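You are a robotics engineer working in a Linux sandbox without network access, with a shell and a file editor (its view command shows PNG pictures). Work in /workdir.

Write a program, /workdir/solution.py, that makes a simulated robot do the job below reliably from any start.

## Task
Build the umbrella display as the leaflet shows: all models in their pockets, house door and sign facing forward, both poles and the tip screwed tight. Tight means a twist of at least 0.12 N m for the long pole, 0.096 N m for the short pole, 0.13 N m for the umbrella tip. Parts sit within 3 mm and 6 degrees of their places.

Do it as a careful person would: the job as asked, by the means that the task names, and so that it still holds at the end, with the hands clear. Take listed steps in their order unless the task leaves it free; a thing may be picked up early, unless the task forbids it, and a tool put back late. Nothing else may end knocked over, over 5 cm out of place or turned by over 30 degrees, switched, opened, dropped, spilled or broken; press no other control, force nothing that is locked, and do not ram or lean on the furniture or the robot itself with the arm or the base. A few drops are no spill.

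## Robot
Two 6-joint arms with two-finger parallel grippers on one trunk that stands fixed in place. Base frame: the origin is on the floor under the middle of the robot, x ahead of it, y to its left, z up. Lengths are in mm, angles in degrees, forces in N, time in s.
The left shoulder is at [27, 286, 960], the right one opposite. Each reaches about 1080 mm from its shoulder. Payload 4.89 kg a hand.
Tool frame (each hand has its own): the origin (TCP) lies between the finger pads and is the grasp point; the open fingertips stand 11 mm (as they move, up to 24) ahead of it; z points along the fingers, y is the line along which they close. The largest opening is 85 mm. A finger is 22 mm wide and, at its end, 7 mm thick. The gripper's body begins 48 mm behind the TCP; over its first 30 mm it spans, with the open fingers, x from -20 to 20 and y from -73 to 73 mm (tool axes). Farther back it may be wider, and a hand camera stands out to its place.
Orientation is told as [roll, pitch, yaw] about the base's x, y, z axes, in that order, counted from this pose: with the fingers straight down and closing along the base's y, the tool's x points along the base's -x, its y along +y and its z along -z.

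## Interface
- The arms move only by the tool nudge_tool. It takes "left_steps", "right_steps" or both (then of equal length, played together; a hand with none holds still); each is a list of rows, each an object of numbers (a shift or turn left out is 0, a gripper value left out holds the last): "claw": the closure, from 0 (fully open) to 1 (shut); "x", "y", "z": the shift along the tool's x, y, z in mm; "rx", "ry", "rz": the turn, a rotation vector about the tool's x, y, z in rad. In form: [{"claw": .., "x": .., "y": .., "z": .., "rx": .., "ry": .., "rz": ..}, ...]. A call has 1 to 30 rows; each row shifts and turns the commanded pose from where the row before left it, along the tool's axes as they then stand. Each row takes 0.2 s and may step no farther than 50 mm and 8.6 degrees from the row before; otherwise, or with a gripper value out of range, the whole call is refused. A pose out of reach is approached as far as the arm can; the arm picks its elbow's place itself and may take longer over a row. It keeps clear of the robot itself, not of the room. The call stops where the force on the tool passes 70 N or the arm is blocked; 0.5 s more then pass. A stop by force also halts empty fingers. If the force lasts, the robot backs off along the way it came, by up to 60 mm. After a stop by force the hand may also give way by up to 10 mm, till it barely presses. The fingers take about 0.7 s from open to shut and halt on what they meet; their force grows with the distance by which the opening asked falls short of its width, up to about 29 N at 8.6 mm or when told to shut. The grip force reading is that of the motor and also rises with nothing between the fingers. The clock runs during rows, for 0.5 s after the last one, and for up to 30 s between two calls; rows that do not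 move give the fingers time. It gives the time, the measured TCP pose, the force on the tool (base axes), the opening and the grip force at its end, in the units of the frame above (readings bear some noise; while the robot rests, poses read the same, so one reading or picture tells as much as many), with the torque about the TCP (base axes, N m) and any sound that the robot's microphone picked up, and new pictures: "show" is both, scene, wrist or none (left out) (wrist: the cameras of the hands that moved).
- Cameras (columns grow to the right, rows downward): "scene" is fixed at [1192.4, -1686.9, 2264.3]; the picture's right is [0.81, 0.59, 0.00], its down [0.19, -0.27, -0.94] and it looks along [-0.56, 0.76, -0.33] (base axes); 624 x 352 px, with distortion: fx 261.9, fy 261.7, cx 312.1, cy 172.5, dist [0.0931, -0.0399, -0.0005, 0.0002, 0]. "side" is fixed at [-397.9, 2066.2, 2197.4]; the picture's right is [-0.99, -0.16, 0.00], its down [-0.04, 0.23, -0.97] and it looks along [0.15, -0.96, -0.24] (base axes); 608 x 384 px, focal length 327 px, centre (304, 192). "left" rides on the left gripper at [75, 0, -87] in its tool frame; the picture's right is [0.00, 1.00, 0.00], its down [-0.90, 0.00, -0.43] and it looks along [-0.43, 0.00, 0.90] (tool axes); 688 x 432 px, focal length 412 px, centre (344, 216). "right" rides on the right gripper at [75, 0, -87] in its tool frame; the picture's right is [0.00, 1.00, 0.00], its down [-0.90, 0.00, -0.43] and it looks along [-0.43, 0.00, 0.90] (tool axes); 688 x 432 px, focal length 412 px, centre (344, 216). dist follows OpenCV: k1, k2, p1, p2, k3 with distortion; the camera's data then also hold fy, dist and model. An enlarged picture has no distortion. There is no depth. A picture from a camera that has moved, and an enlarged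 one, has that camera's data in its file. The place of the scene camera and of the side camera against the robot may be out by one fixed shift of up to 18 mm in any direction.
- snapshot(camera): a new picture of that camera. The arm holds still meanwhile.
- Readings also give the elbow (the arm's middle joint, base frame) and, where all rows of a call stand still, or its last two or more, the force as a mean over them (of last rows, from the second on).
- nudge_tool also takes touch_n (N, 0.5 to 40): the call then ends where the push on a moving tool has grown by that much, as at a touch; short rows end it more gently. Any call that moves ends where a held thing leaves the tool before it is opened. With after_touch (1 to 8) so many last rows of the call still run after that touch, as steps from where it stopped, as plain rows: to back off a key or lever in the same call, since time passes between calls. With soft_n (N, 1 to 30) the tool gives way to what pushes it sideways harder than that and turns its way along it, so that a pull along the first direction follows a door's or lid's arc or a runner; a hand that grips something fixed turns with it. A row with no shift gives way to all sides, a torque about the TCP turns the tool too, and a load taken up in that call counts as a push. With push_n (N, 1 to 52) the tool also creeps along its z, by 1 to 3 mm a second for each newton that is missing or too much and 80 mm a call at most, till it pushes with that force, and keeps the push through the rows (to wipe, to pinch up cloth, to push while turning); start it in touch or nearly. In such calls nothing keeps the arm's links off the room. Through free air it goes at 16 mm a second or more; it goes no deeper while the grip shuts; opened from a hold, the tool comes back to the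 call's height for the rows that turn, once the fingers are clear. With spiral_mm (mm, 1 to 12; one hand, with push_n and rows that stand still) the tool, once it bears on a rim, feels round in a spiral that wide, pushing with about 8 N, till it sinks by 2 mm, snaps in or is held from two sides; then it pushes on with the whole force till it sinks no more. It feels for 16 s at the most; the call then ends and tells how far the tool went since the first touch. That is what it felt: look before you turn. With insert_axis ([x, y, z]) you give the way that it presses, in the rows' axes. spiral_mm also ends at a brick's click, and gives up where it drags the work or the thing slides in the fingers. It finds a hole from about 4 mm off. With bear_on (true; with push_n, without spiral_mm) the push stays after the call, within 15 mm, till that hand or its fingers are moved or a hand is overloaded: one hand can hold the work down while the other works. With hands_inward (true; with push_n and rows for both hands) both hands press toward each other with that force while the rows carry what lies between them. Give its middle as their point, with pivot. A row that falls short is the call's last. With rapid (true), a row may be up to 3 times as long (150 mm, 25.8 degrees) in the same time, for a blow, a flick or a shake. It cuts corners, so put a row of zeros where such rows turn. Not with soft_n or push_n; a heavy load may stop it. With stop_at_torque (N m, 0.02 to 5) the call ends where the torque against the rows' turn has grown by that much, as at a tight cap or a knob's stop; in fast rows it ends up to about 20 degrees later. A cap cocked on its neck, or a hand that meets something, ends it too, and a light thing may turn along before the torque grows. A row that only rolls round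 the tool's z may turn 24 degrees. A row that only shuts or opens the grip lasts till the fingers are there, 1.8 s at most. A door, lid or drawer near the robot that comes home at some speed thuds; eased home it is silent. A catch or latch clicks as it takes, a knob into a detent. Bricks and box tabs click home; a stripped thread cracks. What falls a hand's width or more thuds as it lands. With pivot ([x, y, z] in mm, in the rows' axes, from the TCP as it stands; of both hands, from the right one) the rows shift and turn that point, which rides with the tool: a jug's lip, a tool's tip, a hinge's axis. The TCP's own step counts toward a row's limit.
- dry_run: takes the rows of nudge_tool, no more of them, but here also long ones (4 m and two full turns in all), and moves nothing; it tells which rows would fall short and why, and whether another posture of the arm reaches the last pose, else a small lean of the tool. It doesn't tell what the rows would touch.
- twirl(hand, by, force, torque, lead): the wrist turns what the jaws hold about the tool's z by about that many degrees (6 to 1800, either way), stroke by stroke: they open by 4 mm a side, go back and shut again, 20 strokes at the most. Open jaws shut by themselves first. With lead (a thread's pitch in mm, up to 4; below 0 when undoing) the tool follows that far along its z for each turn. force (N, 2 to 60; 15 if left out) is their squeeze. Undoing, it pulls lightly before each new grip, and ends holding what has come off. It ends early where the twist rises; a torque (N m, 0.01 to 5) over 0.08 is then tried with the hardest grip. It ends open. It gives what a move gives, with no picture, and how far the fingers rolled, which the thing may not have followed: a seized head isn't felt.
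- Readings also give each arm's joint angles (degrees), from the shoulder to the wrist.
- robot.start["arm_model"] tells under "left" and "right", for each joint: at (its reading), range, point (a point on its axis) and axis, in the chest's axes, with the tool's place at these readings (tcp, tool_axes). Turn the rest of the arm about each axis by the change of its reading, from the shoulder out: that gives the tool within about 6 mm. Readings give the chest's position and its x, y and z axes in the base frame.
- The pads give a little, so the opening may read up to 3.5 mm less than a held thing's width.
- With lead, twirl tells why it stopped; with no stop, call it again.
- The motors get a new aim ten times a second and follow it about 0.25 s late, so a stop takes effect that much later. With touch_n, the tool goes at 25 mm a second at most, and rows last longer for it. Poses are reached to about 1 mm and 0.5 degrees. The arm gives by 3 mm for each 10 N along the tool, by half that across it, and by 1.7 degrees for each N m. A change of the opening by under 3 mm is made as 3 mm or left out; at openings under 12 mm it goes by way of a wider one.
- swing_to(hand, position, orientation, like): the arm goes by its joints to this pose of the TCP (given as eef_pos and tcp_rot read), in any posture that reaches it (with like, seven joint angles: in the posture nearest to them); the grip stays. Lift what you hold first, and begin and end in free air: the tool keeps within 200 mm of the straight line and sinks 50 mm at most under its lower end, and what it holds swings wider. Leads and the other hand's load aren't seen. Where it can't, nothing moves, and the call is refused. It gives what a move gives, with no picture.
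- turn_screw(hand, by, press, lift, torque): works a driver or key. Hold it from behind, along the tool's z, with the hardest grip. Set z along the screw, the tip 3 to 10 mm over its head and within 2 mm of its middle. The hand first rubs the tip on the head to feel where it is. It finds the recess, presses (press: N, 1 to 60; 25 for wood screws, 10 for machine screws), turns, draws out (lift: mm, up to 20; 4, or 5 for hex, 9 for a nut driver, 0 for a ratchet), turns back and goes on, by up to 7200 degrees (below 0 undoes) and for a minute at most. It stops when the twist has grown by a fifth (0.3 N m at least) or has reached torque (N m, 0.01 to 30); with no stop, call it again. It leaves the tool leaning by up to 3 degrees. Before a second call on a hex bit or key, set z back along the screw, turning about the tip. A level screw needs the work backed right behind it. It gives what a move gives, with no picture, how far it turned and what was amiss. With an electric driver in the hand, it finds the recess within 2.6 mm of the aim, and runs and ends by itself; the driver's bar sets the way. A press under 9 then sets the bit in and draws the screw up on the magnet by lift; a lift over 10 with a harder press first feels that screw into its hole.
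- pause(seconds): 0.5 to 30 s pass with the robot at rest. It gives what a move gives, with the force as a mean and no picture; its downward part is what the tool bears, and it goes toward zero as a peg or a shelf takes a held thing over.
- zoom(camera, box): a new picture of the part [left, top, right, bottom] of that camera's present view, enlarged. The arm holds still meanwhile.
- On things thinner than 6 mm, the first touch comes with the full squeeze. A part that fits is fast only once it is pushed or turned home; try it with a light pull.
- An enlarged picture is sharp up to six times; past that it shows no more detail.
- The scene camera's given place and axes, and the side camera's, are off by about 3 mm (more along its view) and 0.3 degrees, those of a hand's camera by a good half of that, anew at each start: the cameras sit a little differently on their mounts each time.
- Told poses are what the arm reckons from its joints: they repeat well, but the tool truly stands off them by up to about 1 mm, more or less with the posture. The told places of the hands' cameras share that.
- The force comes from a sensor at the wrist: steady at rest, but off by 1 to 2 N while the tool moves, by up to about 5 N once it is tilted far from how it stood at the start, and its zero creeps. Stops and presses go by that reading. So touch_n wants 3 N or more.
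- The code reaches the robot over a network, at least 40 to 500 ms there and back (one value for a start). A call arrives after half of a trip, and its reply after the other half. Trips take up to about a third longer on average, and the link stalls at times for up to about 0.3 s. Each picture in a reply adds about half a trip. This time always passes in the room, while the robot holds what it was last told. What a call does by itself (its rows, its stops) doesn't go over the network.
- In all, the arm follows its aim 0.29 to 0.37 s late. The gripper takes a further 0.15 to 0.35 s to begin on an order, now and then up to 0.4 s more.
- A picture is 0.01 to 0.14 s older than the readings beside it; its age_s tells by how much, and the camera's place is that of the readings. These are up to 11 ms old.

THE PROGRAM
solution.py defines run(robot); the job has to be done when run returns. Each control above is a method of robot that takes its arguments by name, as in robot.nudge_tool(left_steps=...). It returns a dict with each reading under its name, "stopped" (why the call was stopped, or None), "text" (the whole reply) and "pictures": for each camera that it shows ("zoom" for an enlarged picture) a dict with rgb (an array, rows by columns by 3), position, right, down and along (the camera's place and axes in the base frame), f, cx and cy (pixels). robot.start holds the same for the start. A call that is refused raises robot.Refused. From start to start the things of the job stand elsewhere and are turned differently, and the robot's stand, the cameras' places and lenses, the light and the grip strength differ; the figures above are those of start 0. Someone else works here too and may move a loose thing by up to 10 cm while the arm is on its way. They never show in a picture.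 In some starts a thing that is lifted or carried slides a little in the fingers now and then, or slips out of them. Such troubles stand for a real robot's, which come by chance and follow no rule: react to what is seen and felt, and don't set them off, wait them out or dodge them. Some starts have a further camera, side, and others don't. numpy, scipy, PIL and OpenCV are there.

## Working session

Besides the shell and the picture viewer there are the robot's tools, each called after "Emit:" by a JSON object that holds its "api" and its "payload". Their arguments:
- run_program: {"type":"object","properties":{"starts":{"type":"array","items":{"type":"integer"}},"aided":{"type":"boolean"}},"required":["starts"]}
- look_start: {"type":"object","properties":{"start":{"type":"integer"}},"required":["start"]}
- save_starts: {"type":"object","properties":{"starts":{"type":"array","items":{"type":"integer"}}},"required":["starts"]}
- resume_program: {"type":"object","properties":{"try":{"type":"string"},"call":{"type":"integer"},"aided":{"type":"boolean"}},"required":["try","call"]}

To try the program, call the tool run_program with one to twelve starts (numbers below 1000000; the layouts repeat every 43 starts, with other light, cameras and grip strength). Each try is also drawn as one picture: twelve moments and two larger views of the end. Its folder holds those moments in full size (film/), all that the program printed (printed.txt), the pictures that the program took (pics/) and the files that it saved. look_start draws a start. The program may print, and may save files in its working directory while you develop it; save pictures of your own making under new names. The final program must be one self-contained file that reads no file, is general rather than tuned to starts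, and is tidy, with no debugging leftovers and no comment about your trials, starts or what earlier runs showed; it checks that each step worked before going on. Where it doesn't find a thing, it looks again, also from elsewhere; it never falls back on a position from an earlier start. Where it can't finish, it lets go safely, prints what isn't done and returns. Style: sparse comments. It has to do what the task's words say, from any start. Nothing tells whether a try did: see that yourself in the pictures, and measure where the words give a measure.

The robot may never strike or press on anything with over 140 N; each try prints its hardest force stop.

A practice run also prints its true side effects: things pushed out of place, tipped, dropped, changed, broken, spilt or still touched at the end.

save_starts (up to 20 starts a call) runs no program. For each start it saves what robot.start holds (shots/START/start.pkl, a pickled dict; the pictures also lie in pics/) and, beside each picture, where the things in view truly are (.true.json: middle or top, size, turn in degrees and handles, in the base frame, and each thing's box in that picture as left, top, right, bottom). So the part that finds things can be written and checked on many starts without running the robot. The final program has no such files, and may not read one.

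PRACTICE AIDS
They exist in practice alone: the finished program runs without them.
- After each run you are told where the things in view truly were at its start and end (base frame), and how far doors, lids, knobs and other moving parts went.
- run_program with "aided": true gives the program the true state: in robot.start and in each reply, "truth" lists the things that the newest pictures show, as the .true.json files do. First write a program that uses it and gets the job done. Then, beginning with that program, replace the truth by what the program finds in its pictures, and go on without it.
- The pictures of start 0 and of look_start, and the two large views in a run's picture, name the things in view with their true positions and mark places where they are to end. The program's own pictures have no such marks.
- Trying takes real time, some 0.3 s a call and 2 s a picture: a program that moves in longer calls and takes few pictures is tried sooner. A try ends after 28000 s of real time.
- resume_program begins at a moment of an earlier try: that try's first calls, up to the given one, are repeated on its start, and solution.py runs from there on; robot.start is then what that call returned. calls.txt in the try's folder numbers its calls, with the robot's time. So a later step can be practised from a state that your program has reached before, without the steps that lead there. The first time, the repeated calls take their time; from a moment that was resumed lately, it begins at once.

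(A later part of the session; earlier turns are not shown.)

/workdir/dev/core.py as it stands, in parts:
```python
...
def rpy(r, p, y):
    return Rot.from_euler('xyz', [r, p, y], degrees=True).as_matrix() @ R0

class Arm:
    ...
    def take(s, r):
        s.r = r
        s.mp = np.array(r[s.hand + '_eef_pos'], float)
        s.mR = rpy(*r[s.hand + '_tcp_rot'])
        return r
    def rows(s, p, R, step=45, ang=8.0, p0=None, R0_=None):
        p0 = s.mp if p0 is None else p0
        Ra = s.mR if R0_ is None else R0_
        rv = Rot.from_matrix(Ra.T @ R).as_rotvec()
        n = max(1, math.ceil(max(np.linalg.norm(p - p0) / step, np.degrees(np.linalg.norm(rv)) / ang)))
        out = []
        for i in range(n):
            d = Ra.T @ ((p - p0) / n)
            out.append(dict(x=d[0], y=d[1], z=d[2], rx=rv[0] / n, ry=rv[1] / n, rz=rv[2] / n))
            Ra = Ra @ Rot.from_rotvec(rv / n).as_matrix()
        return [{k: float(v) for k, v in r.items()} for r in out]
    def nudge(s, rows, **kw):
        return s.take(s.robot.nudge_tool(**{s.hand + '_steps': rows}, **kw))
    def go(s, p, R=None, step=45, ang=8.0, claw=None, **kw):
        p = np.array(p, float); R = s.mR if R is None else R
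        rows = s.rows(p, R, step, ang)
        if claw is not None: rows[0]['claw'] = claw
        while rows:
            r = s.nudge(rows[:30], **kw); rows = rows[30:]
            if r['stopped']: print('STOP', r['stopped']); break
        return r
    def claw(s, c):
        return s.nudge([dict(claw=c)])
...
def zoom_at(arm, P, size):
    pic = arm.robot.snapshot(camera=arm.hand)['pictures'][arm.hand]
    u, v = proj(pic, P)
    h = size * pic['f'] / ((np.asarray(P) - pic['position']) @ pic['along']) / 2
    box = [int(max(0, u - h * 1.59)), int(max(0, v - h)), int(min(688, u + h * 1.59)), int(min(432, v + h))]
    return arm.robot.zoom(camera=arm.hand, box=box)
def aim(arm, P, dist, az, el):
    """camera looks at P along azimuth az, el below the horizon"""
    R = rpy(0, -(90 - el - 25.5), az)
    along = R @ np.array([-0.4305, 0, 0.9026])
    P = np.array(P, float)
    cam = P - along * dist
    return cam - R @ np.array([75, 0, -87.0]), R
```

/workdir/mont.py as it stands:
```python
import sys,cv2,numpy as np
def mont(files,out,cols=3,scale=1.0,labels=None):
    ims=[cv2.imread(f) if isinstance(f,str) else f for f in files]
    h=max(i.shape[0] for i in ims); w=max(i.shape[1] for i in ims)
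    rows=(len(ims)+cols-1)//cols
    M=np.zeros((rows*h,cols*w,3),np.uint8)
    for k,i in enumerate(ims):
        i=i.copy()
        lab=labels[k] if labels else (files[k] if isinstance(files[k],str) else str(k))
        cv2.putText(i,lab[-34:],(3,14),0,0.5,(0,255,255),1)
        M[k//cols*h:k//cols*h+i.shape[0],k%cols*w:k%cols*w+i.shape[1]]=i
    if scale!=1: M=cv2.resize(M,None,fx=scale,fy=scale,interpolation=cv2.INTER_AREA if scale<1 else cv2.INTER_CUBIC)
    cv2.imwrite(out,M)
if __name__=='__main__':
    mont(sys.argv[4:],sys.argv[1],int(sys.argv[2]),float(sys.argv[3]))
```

Emit:
{"api": "run_program", "payload": {"starts": [0]}}

```text
start 0: the program ran to its end; ended at 43 s after 39 calls; force stops 0; side effects: none; picture: runs/007_start0/film.png
truly, at the start (base frame, mm): display house middle [889.0, -81.0, 763.0], turned -31.0 degrees; display boat middle [614.0, -132.0, 755.0], turned -130.0 degrees; display car middle [618.0, 133.0, 755.0], turned 160.0 degrees; display sign middle [587.0, 315.0, 760.0], turned -137.0 degrees; foot ring middle [638.0, -65.0, 745.0], turned -6.0 degrees; umbrella canopy middle [798.0, 382.0, 768.0], turned -161.0 degrees; long pole middle [763.0, -153.0, 789.0], turned -106.0 degrees; short pole middle [777.0, -103.0, 788.0], turned -106.0 degrees; umbrella tip middle [787.0, -215.0, 755.0], turned 27.0 degrees; display base middle [770.0, 105.0, 759.0], turned -90.0 degrees; pole board middle [777.0, -103.0, 753.0], turned -106.0 degrees
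truly, at the end (base frame, mm): display house middle [889.0, -81.0, 763.0], turned -31.0 degrees; display boat middle [614.0, -132.0, 755.0], turned -130.0 degrees; display car middle [618.0, 133.0, 755.0], turned 160.0 degrees; display sign middle [587.0, 315.0, 760.0], turned -137.0 degrees; foot ring middle [638.0, -65.0, 745.0], turned -6.0 degrees; umbrella canopy middle [798.0, 382.0, 768.0], turned -161.0 degrees; long pole middle [763.0, -153.0, 789.0], turned -106.0 degrees; short pole middle [777.0, -103.0, 788.0], turned -106.0 degrees; umbrella tip middle [787.0, -215.0, 755.0], turned 27.0 degrees; display base middle [770.0, 105.0, 759.0], turned -90.0 degrees; pole board middle [777.0, -103.0, 753.0], turned -106.0 degrees; leaflet middle [1084.0, 103.0, 873.0], turned -83.0 degrees; antenna middle [795.0, 525.0, 778.0], turned -90.0 degrees
0.1, 0.5] [13.6, 47.4, 0.0, 61.3, 108.8, 90.1, 13.5]
updown y.3 25.6 [790.4, 105.6, 879.7] [0.1, -0.1, -0.1] [-0.6, 0.1, 0.1] [13.6, 47.4, 0.0, 61.4, 108.8, 90.1, 13.5]
updown y.3 27.1 [790.7, 105.9, 879.9] [0.1, -0.1, -0.1] [-0.2, -0.1, 0.1] [13.6, 47.4, 0.0, 61.4, 108.8, 90.1, 13.5]
down10 28.7 [790.6, 106.4, 870.0] [0.1, 0.0, -0.1] [-0.3, -0.1, -0.1] [13.6, 47.9, 0.0, 62.0, 109.9, 90.1, 13.4]
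down10 30.3 [790.8, 106.2, 860.1] [0.1, -0.1, -0.1] [-0.5, -0.5, 0.8] [13.6, 48.4, 0.0, 62.6, 111.0, 90.1, 13.4]
down10 32.0 [790.6, 106.2, 849.5] [0.1, -0.1, -0.1] [-0.2, -0.2, 0.2] [13.6, 49.0, 0.0, 63.2, 112.2, 90.1, 13.4]
down10 33.6 [790.7, 106.0, 840.2] [0.1, -0.1, -0.1] [-0.5, 0.2, 0.2] [13.6, 49.5, 0.0, 63.6, 113.1, 90.1, 13.4]
up10 35.3 [790.7, 106.1, 849.4] [0.1, 0.0, -0.1] [-0.2, -0.1, -0.6] [13.6, 49.0, 0.0, 63.1, 112.1, 90.1, 13.4]
up10 36.9 [790.6, 106.0, 859.6] [0.1, -0.1, -0.1] [-0.5, -0.3, 0.2] [13.6, 48.4, 0.0, 62.6, 111.1, 90.1, 13.4]
up10 38.5 [790.7, 106.1, 869.6] [0.1, -0.1, -0.1] [-0.3, -0.2, -0.2] [13.6, 47.9, 0.0, 62.1, 110.0, 90.1, 13.4]
up10 40.2 [790.9, 105.9, 879.8] [0.1, 0.0, -0.1] [-0.3, 0.4, -0.3] [13.6, 47.4, 0.0, 61.4, 108.8, 90.1, 13.5]
go 41.0 [790.0, 105.3, 879.9] [0.1, -0.1, -0.1] [0.0, 0.0, -0.2] [13.6, 47.3, 0.0, 61.5, 108.9, 90.1, 13.5]
go 41.9 [789.1, 104.7, 879.8] [0.1, -0.1, -0.1] [-0.2, 0.2, -0.3] [13.7, 47.2, 0.0, 61.6, 108.9, 90.1, 13.6]
go 42.7 [790.0, 105.5, 879.7] [-0.2, 0.4, 0.4] [-0.2, 0.2, -0.7] [13.5, 47.4, 0.0, 61.2, 108.3, 89.7, 13.9]
clock: 42.7
left_eef_pos: [790.0, 105.5, 879.7]
left_tcp_rot: [-0.2, 0.4, 0.4]
left_wrist_force: [-0.2, 0.2, -0.7]
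left_wrist_torque: [-0.04, -0.03, 0.03]
left_grip_width: 85.1
left_grip_force: 0.0
left_joint angles: [13.5, 47.4, 0.0, 61.2, 108.3, 89.7, 13.9]
left_elbow: [363.3, 339.8, 1247.1]
right_eef_pos: [680.5, -421.8, 1039.7]
right_tcp_rot: [0.0, 0.0, 0.0]
right_wrist_force: [-0.6, -0.7, 0.1]
right_wrist_torque: [0.09, -0.08, 0.0]
right_grip_width: 85.1
right_grip_force: 0.0
right_joint angles: [-12.6, 16.9, 0.0, 85.6, 102.5, 90.0, -12.6]
right_elbow: [182.1, -439.9, 1367.0]
left joints allow a turn about the tool's z of: [180.0, -160.0]
chest position: [0.0, -0.1, 960.1]
chest axes: [[1.0, 0.0, 0.0], [0.0, 1.0, 0.0], [0.0, 0.0, 1.0]]
left hand would fall short: row 1 (row 1: joint 3 at its end (1 is at the shoulder); short by 275.0 mm and 0.0 degrees; no clear posture reaches the last pose from here) dict_keys(['stopped', 'text', 'left hand would fall short', 'pictures'])
```

```bash
cd /workdir; cat runs/007_start0/printed.txt | head -40 | cut -c1-130
```

```text
 2.1 [789.6, 104.9, 880.2] [0.1, 0.1, -0.1] [-0.3, 0.3, 0.6] [13.7, 47.4, 0.0, 61.2, 108.5, 90.1, 13.5]
pause 3.6 [789.6, 105.2, 880.2] [0.1, -0.1, -0.1] [-0.1, 0.4, 0.2] [13.7, 47.3, 0.0, 61.5, 108.8, 90.1, 13.5]
x.3 4.5 [789.6, 105.2, 880.2] [0.1, -0.1, -0.1] [-0.1, 0.6, 0.0] [13.7, 47.3, 0.0, 61.5, 108.8, 90.1, 13.5]
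x.3 5.3 [789.6, 105.2, 880.2] [0.1, -0.1, -0.1] [-0.2, 0.4, 0.1] [13.7, 47.3, 0.0, 61.5, 108.8, 90.1, 13.5]
x.3 6.1 [788.9, 104.6, 880.1] [0.1, -0.1, -0.1] [0.0, 0.3, -0.1] [13.7, 47.2, 0.0, 61.7, 108.9, 90.1, 13.6]
x.3 7.0 [788.9, 104.6, 880.1] [0.1, -0.1, -0.1] [-0.2, 0.3, 0.0] [13.7, 47.2, 0.0, 61.7, 108.9, 90.1, 13.6]
x.3 7.8 [788.4, 105.6, 879.9] [0.1, -0.1, -0.1] [-0.4, 0.5, -0.2] [13.7, 47.1, 0.0, 61.9, 109.0, 90.1, 13.5]
x.3 8.7 [788.4, 105.6, 880.0] [0.1, -0.1, -0.1] [-0.3, 0.3, -0.2] [13.7, 47.1, 0.0, 61.9, 109.0, 90.1, 13.5]
x.3 9.5 [787.8, 105.0, 879.9] [0.1, -0.1, -0.1] [-0.2, 0.3, -0.7] [13.7, 47.0, 0.0, 62.1, 109.1, 90.1, 13.6]
x.3 10.3 [787.8, 105.1, 879.8] [0.1, -0.1, -0.1] [-0.4, 0.4, -0.4] [13.7, 47.0, 0.0, 62.0, 109.1, 90.1, 13.6]
x-.6 11.2 [787.8, 105.1, 879.8] [0.1, -0.1, -0.1] [-0.2, 0.5, -0.4] [13.7, 47.0, 0.0, 62.0, 109.1, 90.1, 13.6]
x-.6 12.0 [788.4, 105.5, 879.7] [0.1, -0.1, -0.1] [-0.4, 0.2, -0.3] [13.7, 47.1, 0.0, 61.9, 109.0, 90.1, 13.5]
x-.6 12.9 [789.1, 104.8, 879.7] [0.1, 0.0, -0.1] [-0.3, 0.1, -0.1] [13.7, 47.2, 0.0, 61.7, 108.9, 90.1, 13.6]
x-.6 13.7 [789.7, 105.3, 879.9] [0.1, 0.0, -0.1] [-0.7, 0.4, 0.0] [13.6, 47.3, 0.0, 61.5, 108.9, 90.1, 13.5]
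x-.6 14.6 [789.7, 105.3, 879.9] [0.1, -0.1, -0.1] [-0.5, 0.4, -0.2] [13.6, 47.3, 0.0, 61.5, 108.9, 90.1, 13.5]
y.6 15.4 [790.6, 105.9, 879.9] [0.1, 0.0, -0.1] [-0.7, 0.2, 0.4] [13.6, 47.4, 0.0, 61.4, 108.8, 90.1, 13.5]
y.6 16.2 [790.7, 105.9, 879.9] [0.1, -0.1, -0.1] [-0.4, 0.2, 0.1] [13.6, 47.4, 0.0, 61.4, 108.8, 90.1, 13.5]
y.6 17.1 [790.3, 106.8, 879.8] [0.1, -0.1, -0.1] [-0.7, 0.3, 0.0] [13.5, 47.2, 0.0, 61.6, 108.9, 90.1, 13.4]
y.6 17.9 [790.8, 107.3, 879.9] [0.1, 0.0, -0.1] [-0.5, 0.0, -0.1] [13.5, 47.3, 0.0, 61.5, 108.8, 90.1, 13.4]
y.6 18.8 [790.4, 108.1, 879.9] [0.1, -0.1, -0.1] [-0.2, 0.1, 0.0] [13.4, 47.2, 0.0, 61.7, 109.0, 90.1, 13.3]
y-1 19.6 [790.2, 107.0, 879.8] [0.1, 0.0, -0.1] [-0.5, 0.1, 0.2] [13.5, 47.2, 0.0, 61.6, 108.9, 90.1, 13.4]
y-1 20.4 [790.6, 105.9, 879.8] [0.1, 0.0, -0.1] [-0.5, 0.4, 0.1] [13.6, 47.4, 0.0, 61.4, 108.8, 90.1, 13.5]
y-1 21.3 [790.6, 104.6, 880.0] [0.1, -0.1, -0.1] [-0.3, 0.5, 0.2] [13.7, 47.4, 0.0, 61.3, 108.8, 90.1, 13.5]
updown y.3 22.7 [791.0, 105.1, 880.0] [0.1, -0.1, -0.1] [-0.3, 0.0, 0.4] [13.6, 47.4, 0.0, 61.3, 108.7, 90.1, 13.5]
updown y.3 24.2 [790.8, 105.4, 880.0] [0.1, -0.1, -0.1] [-0.4, -0.1, 0.5] [13.6, 47.4, 0.0, 61.3, 108.8, 90.1, 13.5]
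updown y.3 25.6 [790.4, 105.6, 879.7] [0.1, -0.1, -0.1] [-0.6, 0.1, 0.1] [13.6, 47.4, 0.0, 61.4, 108.8, 90.1, 13.5]
updown y.3 27.1 [790.7, 105.9, 879.9] [0.1, -0.1, -0.1] [-0.2, -0.1, 0.1] [13.6, 47.4, 0.0, 61.4, 108.8, 90.1, 13.5]
down10 28.7 [790.6, 106.4, 870.0] [0.1, 0.0, -0.1] [-0.3, -0.1, -0.1] [13.6, 47.9, 0.0, 62.0, 109.9, 90.1, 13.4]
down10 30.3 [790.8, 106.2, 860.1] [0.1, -0.1, -0.1] [-0.5, -0.5, 0.8] [13.6, 48.4, 0.0, 62.6, 111.0, 90.1, 13.4]
down10 32.0 [790.6, 106.2, 849.5] [0.1, -0.1, -0.1] [-0.2, -0.2, 0.2] [13.6, 49.0, 0.0, 63.2, 112.2, 90.1, 13.4]
down10 33.6 [790.7, 106.0, 840.2] [0.1, -0.1, -0.1] [-0.5, 0.2, 0.2] [13.6, 49.5, 0.0, 63.6, 113.1, 90.1, 13.4]
up10 35.3 [790.7, 106.1, 849.4] [0.1, 0.0, -0.1] [-0.2, -0.1, -0.6] [13.6, 49.0, 0.0, 63.1, 112.1, 90.1, 13.4]
up10 36.9 [790.6, 106.0, 859.6] [0.1, -0.1, -0.1] [-0.5, -0.3, 0.2] [13.6, 48.4, 0.0, 62.6, 111.1, 90.1, 13.4]
up10 38.5 [790.7, 106.1, 869.6] [0.1, -0.1, -0.1] [-0.3, -0.2, -0.2] [13.6, 47.9, 0.0, 62.1, 110.0, 90.1, 13.4]
up10 40.2 [790.9, 105.9, 879.8] [0.1, 0.0, -0.1] [-0.3, 0.4, -0.3] [13.6, 47.4, 0.0, 61.4, 108.8, 90.1, 13.5]
go 41.0 [790.0, 105.3, 879.9] [0.1, -0.1, -0.1] [0.0, 0.0, -0.2] [13.6, 47.3, 0.0, 61.5, 108.9, 90.1, 13.5]
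go 41.9 [789.1, 104.7, 879.8] [0.1, -0.1, -0.1] [-0.2, 0.2, -0.3] [13.7, 47.2, 0.0, 61.6, 108.9, 90.1, 13.6]
go 42.7 [790.0, 105.5, 879.7] [-0.2, 0.4, 0.4] [-0.2, 0.2, -0.7] [13.5, 47.4, 0.0, 61.2, 108.3, 89.7, 13.9]
clock: 42.7
left_eef_pos: [790.0, 105.5, 879.7]
```

```bash
cd /workdir
python3 - <<'E'
s=open('/workdir/dev/core.py').read()
s=s.replace("p0 = s.mp if p0 is None else p0","p0 = s.p").replace("Ra = s.mR if R0_ is None else R0_","Ra = s.R")
s=s.replace("R = s.mR if R is None else R","R = s.R if R is None else R")
s=s.replace("""            if r['stopped']: print('STOP', r['stopped']); break
        return r""","""            if r['stopped']: print('STOP', r['stopped']); s.sync(); return r
        s.p, s.R = p, R
        return r
    def sync(s):
        s.p, s.R = s.mp.copy(), s.mR.copy()
    def st(A, tag=''):
        r = A.r; h = A.hand
        known = ('clock', 'left_', 'right_', 'chest', 'left joints', 'right joints')
        print(tag, r['clock'], r[h+'_eef_pos'], r[h+'_tcp_rot'], 'w', r[h+'_grip_width'], r[h+'_grip_force'], 'F', r[h+'_wrist_force'], r[h+'_wrist_torque'], [l for l in r['text'].split('\\n') if not l.startswith(known)])""")
open('/workdir/dev/core.py','w').write(s)
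E
cat > dev/p4.py <<'E'
def run(robot):
    L, A = Arm(robot, 'left'), Arm(robot, 'right')
    T = {t['name']: t for t in robot.start['truth']}
    L.go([560, 330, 1000]); 
    S = np.array([690., 55.])
    p,R=aim(L,[690,55,830],330,-70,15); L.go(p+[0,0,100],R); L.go(p,R)
    def watch(z=820,size=170): zoom_at(L,[690,55,z],size)
    def pick(P, z, w):
        A.go([*P[:2], 960], rpy(0,0,0), claw=1-w/85); A.go([*P[:2], z+30], step=20); A.go([*P[:2], z], step=8); A.claw(1); A.st('grasp')
        A.go([*P[:2], z+30], step=8); A.st('lifted'); A.go([*P[:2], 1000], step=25)
    pick([661,-114], 765.5, 50)
    A.go([*S, 1000]); A.go([*S, 815], step=20); A.st('over'); watch(790,80)
    A.go([*S, 783], step=2, touch_n=4); A.st('down'); watch(790,80)
    A.claw(1-40/85); A.go([*S, 900], step=15); A.st()
    pick([738,-208], 820, 40)   # pole bottom 70 under the TCP
    A.go([*S, 1000]); A.go([*S, 858], step=20); A.st('over'); watch(790,80)
    A.go([*S, 838], step=1, touch_n=4); A.st('down'); watch(790,80)
    for i in range(3):
        A.take(robot.twirl(hand='right', by=1800, force=15, torque=0.16, lead=1.25)); A.st('twirl'); print(A.r['right_joint angles']); watch()
        if 'tight' in A.r['text'] or 'rose' in A.r['text']: break
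E
cat dev/core.py dev/p4.py > solution.py
```

```text
(no output)
```

Emit:
{"api": "run_program", "payload": {"starts": [14], "aided": true}}

```text
start 14: the program ran to its end; ended at 173 s after 37 calls; force stops 0; side effects: none; picture: runs/008_start14/film.png
truly, at the start (base frame, mm): display house middle [570.0, -181.0, 763.0], turned 100.0 degrees; display boat middle [800.0, -111.0, 755.0], turned 3.0 degrees; display car middle [482.0, 39.0, 755.0], turned -69.0 degrees; display sign middle [509.0, 204.0, 760.0], turned 9.0 degrees; foot ring middle [661.0, -114.0, 745.0], turned -78.0 degrees; umbrella canopy middle [735.0, 286.0, 768.0], turned -11.0 degrees; long pole middle [738.0, -208.0, 789.0], turned -92.0 degrees; short pole middle [740.0, -156.0, 788.0], turned -92.0 degrees; umbrella tip middle [655.0, -207.0, 755.0], turned -43.0 degrees; pole board middle [740.0, -156.0, 753.0], turned -92.0 degrees; display base middle [670.0, 55.0, 759.0], turned -90.0 degrees
truly, at the end (base frame, mm): display house middle [570.0, -181.0, 763.0], turned 100.0 degrees; display boat middle [800.0, -111.0, 755.0], turned 3.0 degrees; display car middle [482.0, 39.0, 755.0], turned -69.0 degrees; display sign middle [509.0, 204.0, 760.0], turned 9.0 degrees; foot ring middle [690.0, 54.0, 765.0], turned -71.0 degrees; umbrella canopy middle [735.0, 286.0, 768.0], turned -11.0 degrees; long pole middle [690.0, 54.0, 809.0], turned 147.0 degrees; short pole middle [740.0, -156.0, 788.0], turned -92.0 degrees; umbrella tip middle [655.0, -207.0, 755.0], turned -43.0 degrees; display base middle [670.0, 54.0, 759.0], turned -90.0 degrees; pole board middle [740.0, -156.0, 753.0], turned -92.0 degrees; leaflet middle [949.0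, 118.0, 873.0], turned -88.0 degrees; plug-in holder middle [660.0, 508.0, 750.0], turned -90.0 degrees; driving monitor middle [595.0, 530.0, 768.0], turned -90.0 degrees; driving monitor middle [660.0, 530.0, 768.0], turned -90.0 degrees; driving monitor middle [725.0, 530.0, 768.0], turned -90.0 degrees
grasp 15.4 [660.7, -114.0, 765.3] [0.0, 0.0, 0.0] w 29.1 34.5 F [0.4, -0.3, 1.0] [0.04, 0.03, 0.02] []
lifted 17.1 [660.5, -114.1, 795.2] [0.0, 0.0, 0.0] w 29.1 34.7 F [-0.2, -0.3, -1.0] [0.05, -0.04, 0.01] []
over 26.3 [690.0, 54.7, 814.9] [0.0, 0.0, 0.0] w 29.1 34.8 F [-0.1, -0.4, -0.9] [0.08, -0.02, 0.0] []
STOP stopped in row 12 (right hand): the force on the tool changed by as much as was asked; the commanded pose now lies on the row's line, as far along as the tool got
down 30.1 [689.4, 54.7, 795.1] [0.0, 0.0, 0.0] w 29.1 34.5 F [0.0, -0.7, 0.0] [0.11, 0.0, 0.03] ["stopped in row 12 (right hand): the force on the tool changed by as much as was asked; the commanded pose now lies on the row's line, as far along as the tool got"]
 34.7 [690.0, 55.1, 900.2] [0.0, -0.1, 0.0] w 40.0 0.1 F [0.3, -0.4, -0.3] [0.05, 0.02, 0.01] []
grasp 42.6 [738.7, -208.5, 820.5] [0.0, 0.0, 0.0] w 15.9 35.1 F [0.0, 0.1, -0.3] [0.06, -0.02, 0.04] []
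lifted 44.3 [738.8, -208.9, 850.6] [0.0, 0.0, 0.0] w 15.9 34.8 F [0.0, -0.5, -0.1] [0.08, 0.01, 0.01] []
over 52.9 [690.7, 54.4, 857.9] [0.0, 0.0, 0.0] w 15.9 35.1 F [-0.2, 0.1, -0.6] [-0.02, -0.02, 0.02] []
STOP stopped in row 14 (right hand): the force on the tool changed by as much as was asked; the commanded pose now lies on the row's line, as far along as the tool got
down 57.3 [690.4, 54.5, 845.6] [-0.1, 0.0, 0.0] w 15.9 35.2 F [0.4, -0.8, -1.3] [0.13, -0.04, 0.03] ["stopped in row 14 (right hand): the force on the tool changed by as much as was asked; the commanded pose now lies on the row's line, as far along as the tool got"]
twirl 122.7 [689.4, 54.4, 845.5] [0.2, -0.8, -119.6] w 24.4 0.2 F [-0.4, -0.2, -0.1] [0.03, -0.07, 0.02] ['fingers rolled: 1020.0', 'strokes: 7']
[27.4, 48.6, 0.0, 64.4, 112.4, 90.6, 147.0]
twirl 171.9 [689.7, 54.7, 843.5] [-0.7, 0.2, -59.6] w 24.8 0.0 F [-0.1, -0.5, 0.1] [0.1, -0.01, 0.0] ['fingers rolled: 482.0', 'strokes: 5', 'stopped: the twist at the wrist rose to the torque asked for']
[27.2, 48.7, 0.0, 64.4, 112.4, 89.9, 86.8]
```

```bash
cd /workdir; cat runs/008_start14/printed.txt | head -9; python3 - <<'E'
import cv2,glob
from mont import mont
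fs=sorted(glob.glob('runs/008_start14/pics/*zoom.png'))
mont([cv2.imread(f)[::-1,::-1] for f in fs],'/tmp/m.png',3,0.7)
E
```

```text
grasp 15.4 [660.7, -114.0, 765.3] [0.0, 0.0, 0.0] w 29.1 34.5 F [0.4, -0.3, 1.0] [0.04, 0.03, 0.02] []
lifted 17.1 [660.5, -114.1, 795.2] [0.0, 0.0, 0.0] w 29.1 34.7 F [-0.2, -0.3, -1.0] [0.05, -0.04, 0.01] []
over 26.3 [690.0, 54.7, 814.9] [0.0, 0.0, 0.0] w 29.1 34.8 F [-0.1, -0.4, -0.9] [0.08, -0.02, 0.0] []
STOP stopped in row 12 (right hand): the force on the tool changed by as much as was asked; the commanded pose now lies on the row's line, as far along as the tool got
down 30.1 [689.4, 54.7, 795.1] [0.0, 0.0, 0.0] w 29.1 34.5 F [0.0, -0.7, 0.0] [0.11, 0.0, 0.03] ["stopped in row 12 (right hand): the force on the tool changed by as much as was asked; the commanded pose now lies on the row's line, as far along as the tool got"]
 34.7 [690.0, 55.1, 900.2] [0.0, -0.1, 0.0] w 40.0 0.1 F [0.3, -0.4, -0.3] [0.05, 0.02, 0.01] []
grasp 42.6 [738.7, -208.5, 820.5] [0.0, 0.0, 0.0] w 15.9 35.1 F [0.0, 0.1, -0.3] [0.06, -0.02, 0.04] []
lifted 44.3 [738.8, -208.9, 850.6] [0.0, 0.0, 0.0] w 15.9 34.8 F [0.0, -0.5, -0.1] [0.08, 0.01, 0.01] []
over 52.9 [690.7, 54.4, 857.9] [0.0, 0.0, 0.0] w 15.9 35.1 F [-0.2, 0.1, -0.6] [-0.02, -0.02, 0.02] []
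```

View /tmp/m.png

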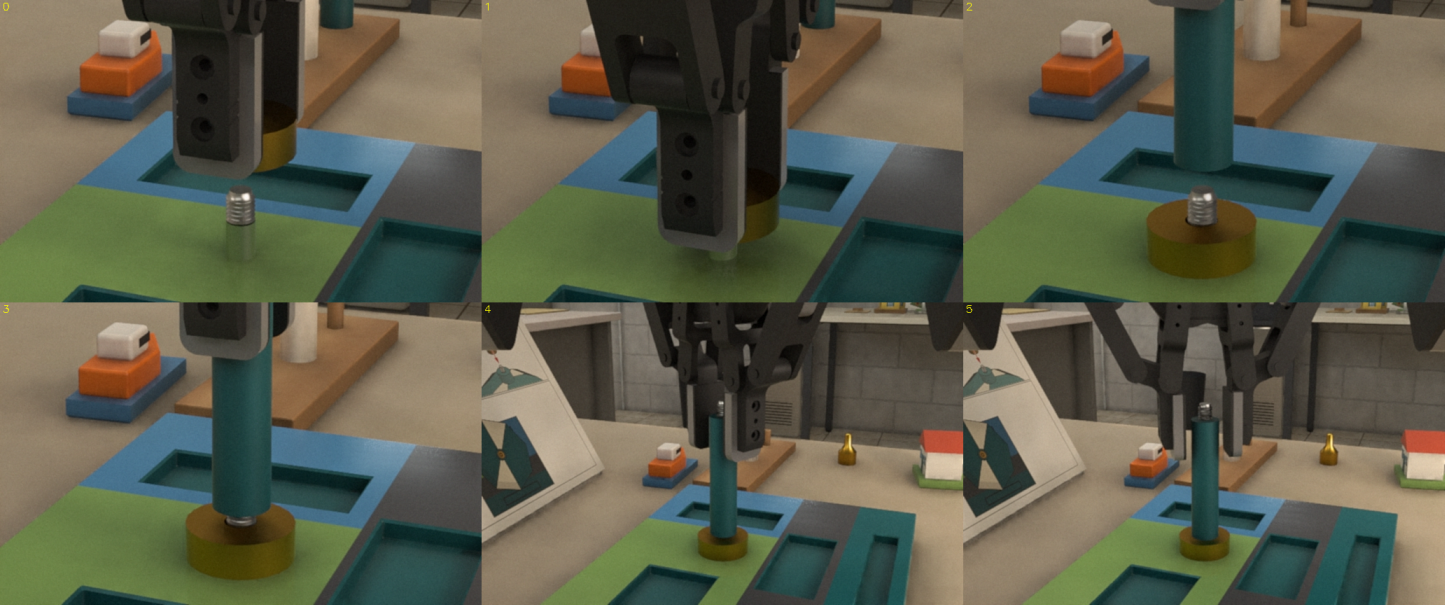

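```bash
cd /workdir; tail -8 runs/008_start14/calls.txt; cat > dev/p5.py <<'E'
def run(robot):
    L, A = Arm(robot, 'left'), Arm(robot, 'right')
    def tq(tag):
        v=[]
        for i in range(2):
            A.take(robot.pause(seconds=1)); v.append(A.r['right_wrist_torque'])
        print(tag, A.r['right_tcp_rot'][2], v, A.r['right_wrist_force'], [(t['name'][:12],t['yaw']) for t in robot.snapshot(camera='left')['truth'] if t['name'] in('long pole','display base','foot ring')] )
    tq('open'); A.claw(1); tq('shut')
    for i in range(14):
        A.nudge([dict(rz=math.radians(1.5))]); tq(i)
    for i in range(10):
        A.nudge([dict(rz=math.radians(5))]); tq(i)
    for i in range(12):
        A.nudge([dict(rz=math.radians(-1.5))]); tq(i)
E
cat dev/core.py dev/p5.py > solution.py
```

```text
30 57.6 s snapshot
31 57.9 s zoom
32 122.7 s twirl
33 122.9 s snapshot
34 123.3 s zoom
35 171.9 s twirl
36 172.2 s snapshot
37 172.5 s zoom
```

Emit:
{"api": "resume_program", "payload": {"try": "008_start14", "call": 37, "aided": true}}

```text
start 14: the program ran to its end; ended at 359 s after 151 calls; force stops 0; side effects: ud lower is still touched; picture: runs/009_start14/film.png
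truly, at the start (base frame, mm): display house middle [570.0, -181.0, 763.0], turned 100.0 degrees; display boat middle [800.0, -111.0, 755.0], turned 3.0 degrees; display car middle [482.0, 39.0, 755.0], turned -69.0 degrees; display sign middle [509.0, 204.0, 760.0], turned 9.0 degrees; foot ring middle [661.0, -114.0, 745.0], turned -78.0 degrees; umbrella canopy middle [735.0, 286.0, 768.0], turned -11.0 degrees; long pole middle [738.0, -208.0, 789.0], turned -92.0 degrees; short pole middle [740.0, -156.0, 788.0], turned -92.0 degrees; umbrella tip middle [655.0, -207.0, 755.0], turned -43.0 degrees; pole board middle [740.0, -156.0, 753.0], turned -92.0 degrees; display base middle [670.0, 55.0, 759.0], turned -90.0 degrees
truly, at the end (base frame, mm): display house middle [570.0, -181.0, 763.0], turned 100.0 degrees; display boat middle [800.0, -111.0, 755.0], turned 3.0 degrees; display car middle [482.0, 39.0, 755.0], turned -69.0 degrees; display sign middle [509.0, 204.0, 760.0], turned 9.0 degrees; foot ring middle [690.0, 54.0, 765.0], turned -72.0 degrees; umbrella canopy middle [735.0, 286.0, 768.0], turned -11.0 degrees; long pole middle [690.0, 54.0, 809.0], turned 145.0 degrees; short pole middle [740.0, -156.0, 788.0], turned -92.0 degrees; umbrella tip middle [655.0, -207.0, 755.0], turned -43.0 degrees; display base middle [670.0, 54.0, 759.0], turned -90.0 degrees; pole board middle [740.0, -156.0, 753.0], turned -92.0 degrees; leaflet middle [949.0, 118.0, 873.0], turned -88.0 degrees; plug-in holder middle [660.0, 508.0, 750.0], turned -90.0 degrees; driving monitor middle [595.0, 530.0, 768.0], turned -90.0 degrees; driving monitor middle [660.0, 530.0, 768.0], turned -90.0 degrees; driving monitor middle [725.0, 530.0, 768.0], turned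 -90.0 degrees
.04, 0.08], [0.06, 0.08, 0.11]] [0.7, 1.3, 0.0] [('foot ring', -73.0), ('long pole', 139.0), ('display base', -90.0)]
5 -110.3 [[0.13, -0.07, 0.11], [-0.15, -0.18, 0.14]] [-0.4, -1.0, 1.8] [('foot ring', -73.0), ('long pole', 138.0), ('display base', -90.0)]
6 -115.4 [[-0.18, -0.15, 0.12], [0.05, -0.16, 0.06]] [-1.6, -3.3, 0.4] [('foot ring', -73.0), ('long pole', 138.0), ('display base', -90.0)]
7 -120.6 [[-0.02, -0.08, 0.09], [0.14, 0.03, -0.02]] [0.3, 0.2, 0.6] [('foot ring', -74.0), ('long pole', 138.0), ('display base', -90.0)]
8 -125.6 [[0.15, -0.01, 0.05], [0.17, 0.05, 0.02]] [-0.2, 0.3, 0.6] [('foot ring', -74.0), ('long pole', 138.0), ('display base', -90.0)]
9 -130.6 [[-0.02, 0.02, 0.21], [-0.06, 0.09, 0.17]] [0.2, 0.5, 0.3] [('foot ring', -74.0), ('long pole', 137.0), ('display base', -90.0)]
0 -129.2 [[0.15, 0.1, -0.07], [-0.2, -0.18, 0.07]] [-0.2, 0.7, 0.0] [('foot ring', -74.0), ('long pole', 138.0), ('display base', -90.0)]
1 -127.6 [[-0.17, -0.04, -0.1], [-0.25, -0.17, -0.01]] [0.5, 0.1, 0.4] [('foot ring', -73.0), ('long pole', 138.0), ('display base', -90.0)]
2 -126.1 [[-0.18, -0.17, -0.06], [0.03, -0.03, 0.03]] [-1.2, 1.4, 0.7] [('foot ring', -73.0), ('long pole', 138.0), ('display base', -90.0)]
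3 -124.6 [[0.12, -0.13, -0.13], [-0.2, -0.22, 0.04]] [-0.9, -0.9, 0.8] [('foot ring', -73.0), ('long pole', 139.0), ('display base', -90.0)]
4 -123.2 [[0.18, 0.05, -0.07], [0.1, 0.02, 0.0]] [-0.1, 1.2, 0.0] [('foot ring', -73.0), ('long pole', 139.0), ('display base', -90.0)]
5 -121.7 [[0.03, 0.13, -0.05], [0.28, 0.06, -0.05]] [0.4, -0.9, -0.2] [('foot ring', -73.0), ('long pole', 140.0), ('display base', -90.0)]
6 -120.2 [[-0.15, -0.19, 0.0], [0.28, 0.0, -0.06]] [0.0, -0.8, -1.1] [('foot ring', -73.0), ('long pole', 140.0), ('display base', -90.0)]
7 -118.7 [[0.2, 0.09, -0.06], [-0.25, -0.09, 0.02]] [0.6, 1.0, -0.1] [('foot ring', -73.0), ('long pole', 141.0), ('display base', -90.0)]
8 -117.3 [[-0.02, -0.07, -0.12], [-0.18, -0.17, 0.02]] [-0.9, -0.6, 1.1] [('foot ring', -73.0), ('long pole', 141.0), ('display base', -90.0)]
9 -115.8 [[0.17, 0.03, -0.09], [0.08, -0.08, -0.06]] [0.7, -1.1, -0.2] [('foot ring', -73.0), ('long pole', 143.0), ('display base', -90.0)]
10 -114.4 [[-0.16, -0.16, -0.05], [-0.13, -0.19, -0.01]] [-1.2, -0.2, 0.4] [('foot ring', -72.0), ('long pole', 144.0), ('display base', -90.0)]
11 -112.9 [[-0.06, -0.25, -0.05], [0.1, -0.14, -0.04]] [0.5, 0.0, 0.1] [('foot ring', -72.0), ('long pole', 145.0), ('display base', -90.0)]
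```

```bash
cd /workdir; cat runs/009*/printed.txt | sed "s/'//g; s/display //g"
```

```text
open -59.6 [[0.07, 0.0, 0.0], [0.08, -0.03, 0.0]] [-0.2, -0.4, -0.3] [(foot ring, -71.0), (long pole, 147.0), (base, -90.0)]
shut -59.6 [[0.2, -0.03, 0.0], [0.11, -0.04, 0.0]] [-0.3, -0.6, 0.0] [(foot ring, -71.0), (long pole, 147.0), (base, -90.0)]
0 -61.0 [[0.15, -0.07, 0.1], [0.11, -0.14, 0.07]] [-0.8, -0.8, -0.3] [(foot ring, -72.0), (long pole, 146.0), (base, -90.0)]
1 -62.5 [[0.04, -0.15, 0.18], [0.18, -0.04, 0.06]] [0.3, -1.2, 0.7] [(foot ring, -72.0), (long pole, 145.0), (base, -90.0)]
2 -64.1 [[0.22, -0.06, 0.12], [0.15, -0.13, 0.09]] [-0.8, -0.5, 0.1] [(foot ring, -72.0), (long pole, 144.0), (base, -90.0)]
3 -65.5 [[0.2, 0.02, 0.17], [-0.08, -0.15, 0.1]] [-0.1, -0.6, 0.1] [(foot ring, -72.0), (long pole, 143.0), (base, -90.0)]
4 -66.9 [[0.18, -0.07, 0.17], [0.06, -0.34, 0.08]] [-1.4, -0.9, -0.1] [(foot ring, -72.0), (long pole, 143.0), (base, -90.0)]
5 -68.5 [[0.29, -0.09, 0.08], [0.32, -0.2, 0.07]] [-1.6, -1.2, 0.1] [(foot ring, -72.0), (long pole, 143.0), (base, -90.0)]
6 -69.9 [[0.21, -0.14, 0.16], [0.32, -0.02, 0.07]] [-1.4, -1.2, 0.9] [(foot ring, -72.0), (long pole, 142.0), (base, -90.0)]
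7 -71.4 [[0.21, -0.1, 0.14], [0.26, 0.02, 0.09]] [-0.1, -0.8, -0.1] [(foot ring, -72.0), (long pole, 142.0), (base, -90.0)]
8 -73.2 [[0.06, -0.15, 0.16], [-0.1, -0.15, 0.1]] [-1.7, -0.5, 1.4] [(foot ring, -73.0), (long pole, 141.0), (base, -90.0)]
9 -74.6 [[0.15, -0.17, 0.13], [-0.05, -0.21, 0.13]] [-1.6, -0.7, 0.9] [(foot ring, -73.0), (long pole, 141.0), (base, -90.0)]
10 -76.0 [[0.17, -0.06, 0.13], [0.3, -0.14, 0.03]] [-0.7, -2.1, 0.4] [(foot ring, -73.0), (long pole, 141.0), (base, -90.0)]
11 -77.5 [[0.1, -0.13, 0.13], [0.07, -0.11, 0.11]] [-1.3, -0.2, 1.5] [(foot ring, -73.0), (long pole, 141.0), (base, -90.0)]
12 -79.1 [[0.1, -0.29, 0.14], [0.05, -0.29, 0.13]] [-1.7, 0.0, 0.7] [(foot ring, -73.0), (long pole, 141.0), (base, -90.0)]
13 -80.5 [[-0.05, -0.11, 0.11], [-0.06, -0.07, 0.06]] [-1.1, -0.8, 0.9] [(foot ring, -73.0), (long pole, 140.0), (base, -90.0)]
0 -85.5 [[0.29, -0.06, 0.08], [0.29, -0.29, 0.05]] [-0.9, 0.7, 0.3] [(foot ring, -73.0), (long pole, 140.0), (base, -90.0)]
1 -90.5 [[0.3, -0.07, 0.14], [-0.01, -0.37, 0.1]] [0.0, -0.4, -0.3] [(foot ring, -73.0), (long pole, 140.0), (base, -90.0)]
2 -95.3 [[0.05, -0.02, 0.14], [0.23, 0.11, 0.07]] [-0.6, -2.9, 0.2] [(foot ring, -73.0), (long pole, 139.0), (base, -90.0)]
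3 -100.6 [[0.05, -0.22, 0.14], [0.1, 0.02, 0.02]] [1.3, 0.8, -0.3] [(foot ring, -73.0), (long pole, 139.0), (base, -90.0)]
4 -105.3 [[0.27, -0.04, 0.08], [0.06, 0.08, 0.11]] [0.7, 1.3, 0.0] [(foot ring, -73.0), (long pole, 139.0), (base, -90.0)]
5 -110.3 [[0.13, -0.07, 0.11], [-0.15, -0.18, 0.14]] [-0.4, -1.0, 1.8] [(foot ring, -73.0), (long pole, 138.0), (base, -90.0)]
6 -115.4 [[-0.18, -0.15, 0.12], [0.05, -0.16, 0.06]] [-1.6, -3.3, 0.4] [(foot ring, -73.0), (long pole, 138.0), (base, -90.0)]
7 -120.6 [[-0.02, -0.08, 0.09], [0.14, 0.03, -0.02]] [0.3, 0.2, 0.6] [(foot ring, -74.0), (long pole, 138.0), (base, -90.0)]
8 -125.6 [[0.15, -0.01, 0.05], [0.17, 0.05, 0.02]] [-0.2, 0.3, 0.6] [(foot ring, -74.0), (long pole, 138.0), (base, -90.0)]
9 -130.6 [[-0.02, 0.02, 0.21], [-0.06, 0.09, 0.17]] [0.2, 0.5, 0.3] [(foot ring, -74.0), (long pole, 137.0), (base, -90.0)]
0 -129.2 [[0.15, 0.1, -0.07], [-0.2, -0.18, 0.07]] [-0.2, 0.7, 0.0] [(foot ring, -74.0), (long pole, 138.0), (base, -90.0)]
1 -127.6 [[-0.17, -0.04, -0.1], [-0.25, -0.17, -0.01]] [0.5, 0.1, 0.4] [(foot ring, -73.0), (long pole, 138.0), (base, -90.0)]
2 -126.1 [[-0.18, -0.17, -0.06], [0.03, -0.03, 0.03]] [-1.2, 1.4, 0.7] [(foot ring, -73.0), (long pole, 138.0), (base, -90.0)]
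3 -124.6 [[0.12, -0.13, -0.13], [-0.2, -0.22, 0.04]] [-0.9, -0.9, 0.8] [(foot ring, -73.0), (long pole, 139.0), (base, -90.0)]
4 -123.2 [[0.18, 0.05, -0.07], [0.1, 0.02, 0.0]] [-0.1, 1.2, 0.0] [(foot ring, -73.0), (long pole, 139.0), (base, -90.0)]
5 -121.7 [[0.03, 0.13, -0.05], [0.28, 0.06, -0.05]] [0.4, -0.9, -0.2] [(foot ring, -73.0), (long pole, 140.0), (base, -90.0)]
6 -120.2 [[-0.15, -0.19, 0.0], [0.28, 0.0, -0.06]] [0.0, -0.8, -1.1] [(foot ring, -73.0), (long pole, 140.0), (base, -90.0)]
7 -118.7 [[0.2, 0.09, -0.06], [-0.25, -0.09, 0.02]] [0.6, 1.0, -0.1] [(foot ring, -73.0), (long pole, 141.0), (base, -90.0)]
8 -117.3 [[-0.02, -0.07, -0.12], [-0.18, -0.17, 0.02]] [-0.9, -0.6, 1.1] [(foot ring, -73.0), (long pole, 141.0), (base, -90.0)]
9 -115.8 [[0.17, 0.03, -0.09], [0.08, -0.08, -0.06]] [0.7, -1.1, -0.2] [(foot ring, -73.0), (long pole, 143.0), (base, -90.0)]
10 -114.4 [[-0.16, -0.16, -0.05], [-0.13, -0.19, -0.01]] [-1.2, -0.2, 0.4] [(foot ring, -72.0), (long pole, 144.0), (base, -90.0)]
11 -112.9 [[-0.06, -0.25, -0.05], [0.1, -0.14, -0.04]] [0.5, 0.0, 0.1] [(foot ring, -72.0), (long pole, 145.0), (base, -90.0)]
```

```bash
cd /workdir; cat > dev/p5.py <<'E'
def run(robot):
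    L, A = Arm(robot, 'left'), Arm(robot, 'right')
    def yaws():
        return [(t['name'][:12],t['yaw'],t['centre']) for t in robot.snapshot(camera='left')['truth'] if t['name'] in('long pole','display base')]
    for t in (0.16,0.16,0.16,0.2,0.2,0.25,0.25,0.3,0.3,0.4,0.4,0.6,1.0):
        A.take(robot.twirl(hand='right', by=90, force=30, torque=t, lead=1.25)); A.st(t); print('    ',yaws())
E
cat dev/core.py dev/p5.py > solution.py
```

```text
(no output)
```

Emit:
{"api": "resume_program", "payload": {"try": "008_start14", "call": 37, "aided": true}}

```text
start 14: the program ran to its end; ended at 374 s after 26 calls; force stops 0; side effects: none; picture: runs/010_start14/film.png
truly, at the start (base frame, mm): display house middle [570.0, -181.0, 763.0], turned 100.0 degrees; display boat middle [800.0, -111.0, 755.0], turned 3.0 degrees; display car middle [482.0, 39.0, 755.0], turned -69.0 degrees; display sign middle [509.0, 204.0, 760.0], turned 9.0 degrees; foot ring middle [661.0, -114.0, 745.0], turned -78.0 degrees; umbrella canopy middle [735.0, 286.0, 768.0], turned -11.0 degrees; long pole middle [738.0, -208.0, 789.0], turned -92.0 degrees; short pole middle [740.0, -156.0, 788.0], turned -92.0 degrees; umbrella tip middle [655.0, -207.0, 755.0], turned -43.0 degrees; pole board middle [740.0, -156.0, 753.0], turned -92.0 degrees; display base middle [670.0, 55.0, 759.0], turned -90.0 degrees
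truly, at the end (base frame, mm): display house middle [570.0, -181.0, 763.0], turned 100.0 degrees; display boat middle [800.0, -111.0, 755.0], turned 3.0 degrees; display car middle [482.0, 39.0, 755.0], turned -69.0 degrees; display sign middle [509.0, 204.0, 760.0], turned 9.0 degrees; foot ring middle [690.0, 54.0, 765.0], turned -72.0 degrees; umbrella canopy middle [735.0, 286.0, 768.0], turned -11.0 degrees; long pole middle [689.0, 54.0, 809.0], turned 138.0 degrees; short pole middle [740.0, -156.0, 788.0], turned -92.0 degrees; umbrella tip middle [655.0, -207.0, 755.0], turned -43.0 degrees; display base middle [669.0, 54.0, 759.0], turned -90.0 degrees; pole board middle [740.0, -156.0, 753.0], turned -92.0 degrees; leaflet middle [949.0, 118.0, 873.0], turned -88.0 degrees; plug-in holder middle [660.0, 508.0, 750.0], turned -90.0 degrees; driving monitor middle [595.0, 530.0, 768.0], turned -90.0 degrees; driving monitor middle [660.0, 530.0, 768.0], turned -90.0 degrees; driving monitor middle [725.0, 530.0, 768.0], turned -90.0 degrees
.0, 809.0]), ('display base', -90.0, [670.0, 54.0, 759.0])]
0.2 238.0 [689.1, 54.9, 843.7] [0.0, 0.2, -65.6] w 24.8 0.0 F [0.1, -0.6, 0.1] [0.11, 0.01, 0.01] ['fingers rolled: 0.0', 'strokes: 2', 'stopped: the twist at the wrist rose to the torque asked for']
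     [('long pole', 143.0, [690.0, 54.0, 809.0]), ('display base', -90.0, [670.0, 54.0, 759.0])]
0.25 251.2 [689.1, 55.0, 843.7] [0.0, 0.2, -67.7] w 24.8 0.0 F [-0.1, -0.3, 0.2] [0.06, -0.03, 0.02] ['fingers rolled: 0.0', 'strokes: 2', 'stopped: the twist at the wrist rose to the torque asked for']
     [('long pole', 142.0, [690.0, 54.0, 809.0]), ('display base', -90.0, [670.0, 54.0, 759.0])]
0.25 264.6 [689.1, 55.6, 844.0] [0.0, 0.2, -70.7] w 24.4 0.0 F [-0.4, 0.0, -0.1] [0.01, -0.07, 0.01] ['fingers rolled: 0.0', 'strokes: 2', 'stopped: the twist at the wrist rose to the torque asked for']
     [('long pole', 147.0, [690.0, 54.0, 809.0]), ('display base', -90.0, [670.0, 54.0, 759.0])]
0.3 279.0 [689.4, 55.8, 844.0] [0.1, 0.3, -87.8] w 24.4 0.1 F [-0.4, 0.2, -0.1] [0.01, -0.07, 0.01] ['fingers rolled: 0.0', 'strokes: 2', 'stopped: the twist at the wrist rose to the torque asked for']
     [('long pole', 145.0, [690.0, 54.0, 809.0]), ('display base', -90.0, [670.0, 54.0, 759.0])]
0.3 293.4 [689.4, 55.9, 844.2] [0.1, 0.3, -103.9] w 24.8 0.0 F [0.0, 0.1, -0.2] [0.01, 0.0, 0.0] ['fingers rolled: 0.0', 'strokes: 2', 'stopped: the twist at the wrist rose to the torque asked for']
     [('long pole', 142.0, [689.0, 54.0, 809.0]), ('display base', -90.0, [669.0, 54.0, 759.0])]
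0.4 317.1 [689.3, 54.3, 844.2] [0.1, 0.3, -73.2] w 24.4 0.0 F [-0.1, -0.2, 0.5] [0.05, -0.01, 0.0] ['fingers rolled: 90.0', 'strokes: 2']
     [('long pole', 141.0, [689.0, 54.0, 809.0]), ('display base', -90.0, [669.0, 54.0, 759.0])]
0.4 334.4 [689.2, 54.1, 844.3] [0.0, 0.3, -102.7] w 24.8 0.1 F [0.3, -0.3, -0.4] [0.07, 0.04, -0.01] ['fingers rolled: 90.0', 'strokes: 2']
     [('long pole', 140.0, [689.0, 54.0, 809.0]), ('display base', -90.0, [669.0, 54.0, 759.0])]
0.6 358.3 [689.1, 54.5, 844.5] [0.2, -0.1, -72.2] w 24.4 0.1 F [-0.5, -0.6, -0.3] [0.11, -0.09, 0.01] ['fingers rolled: 90.0', 'strokes: 2']
     [('long pole', 139.0, [689.0, 54.0, 809.0]), ('display base', -90.0, [669.0, 54.0, 759.0])]
1.0 373.8 [689.2, 54.3, 844.5] [-0.1, 0.2, -101.7] w 24.8 0.0 F [0.6, -0.1, -0.5] [0.06, 0.08, -0.02] ['fingers rolled: 90.0', 'strokes: 2']
     [('long pole', 138.0, [689.0, 54.0, 809.0]), ('display base', -90.0, [669.0, 54.0, 759.0])]
```

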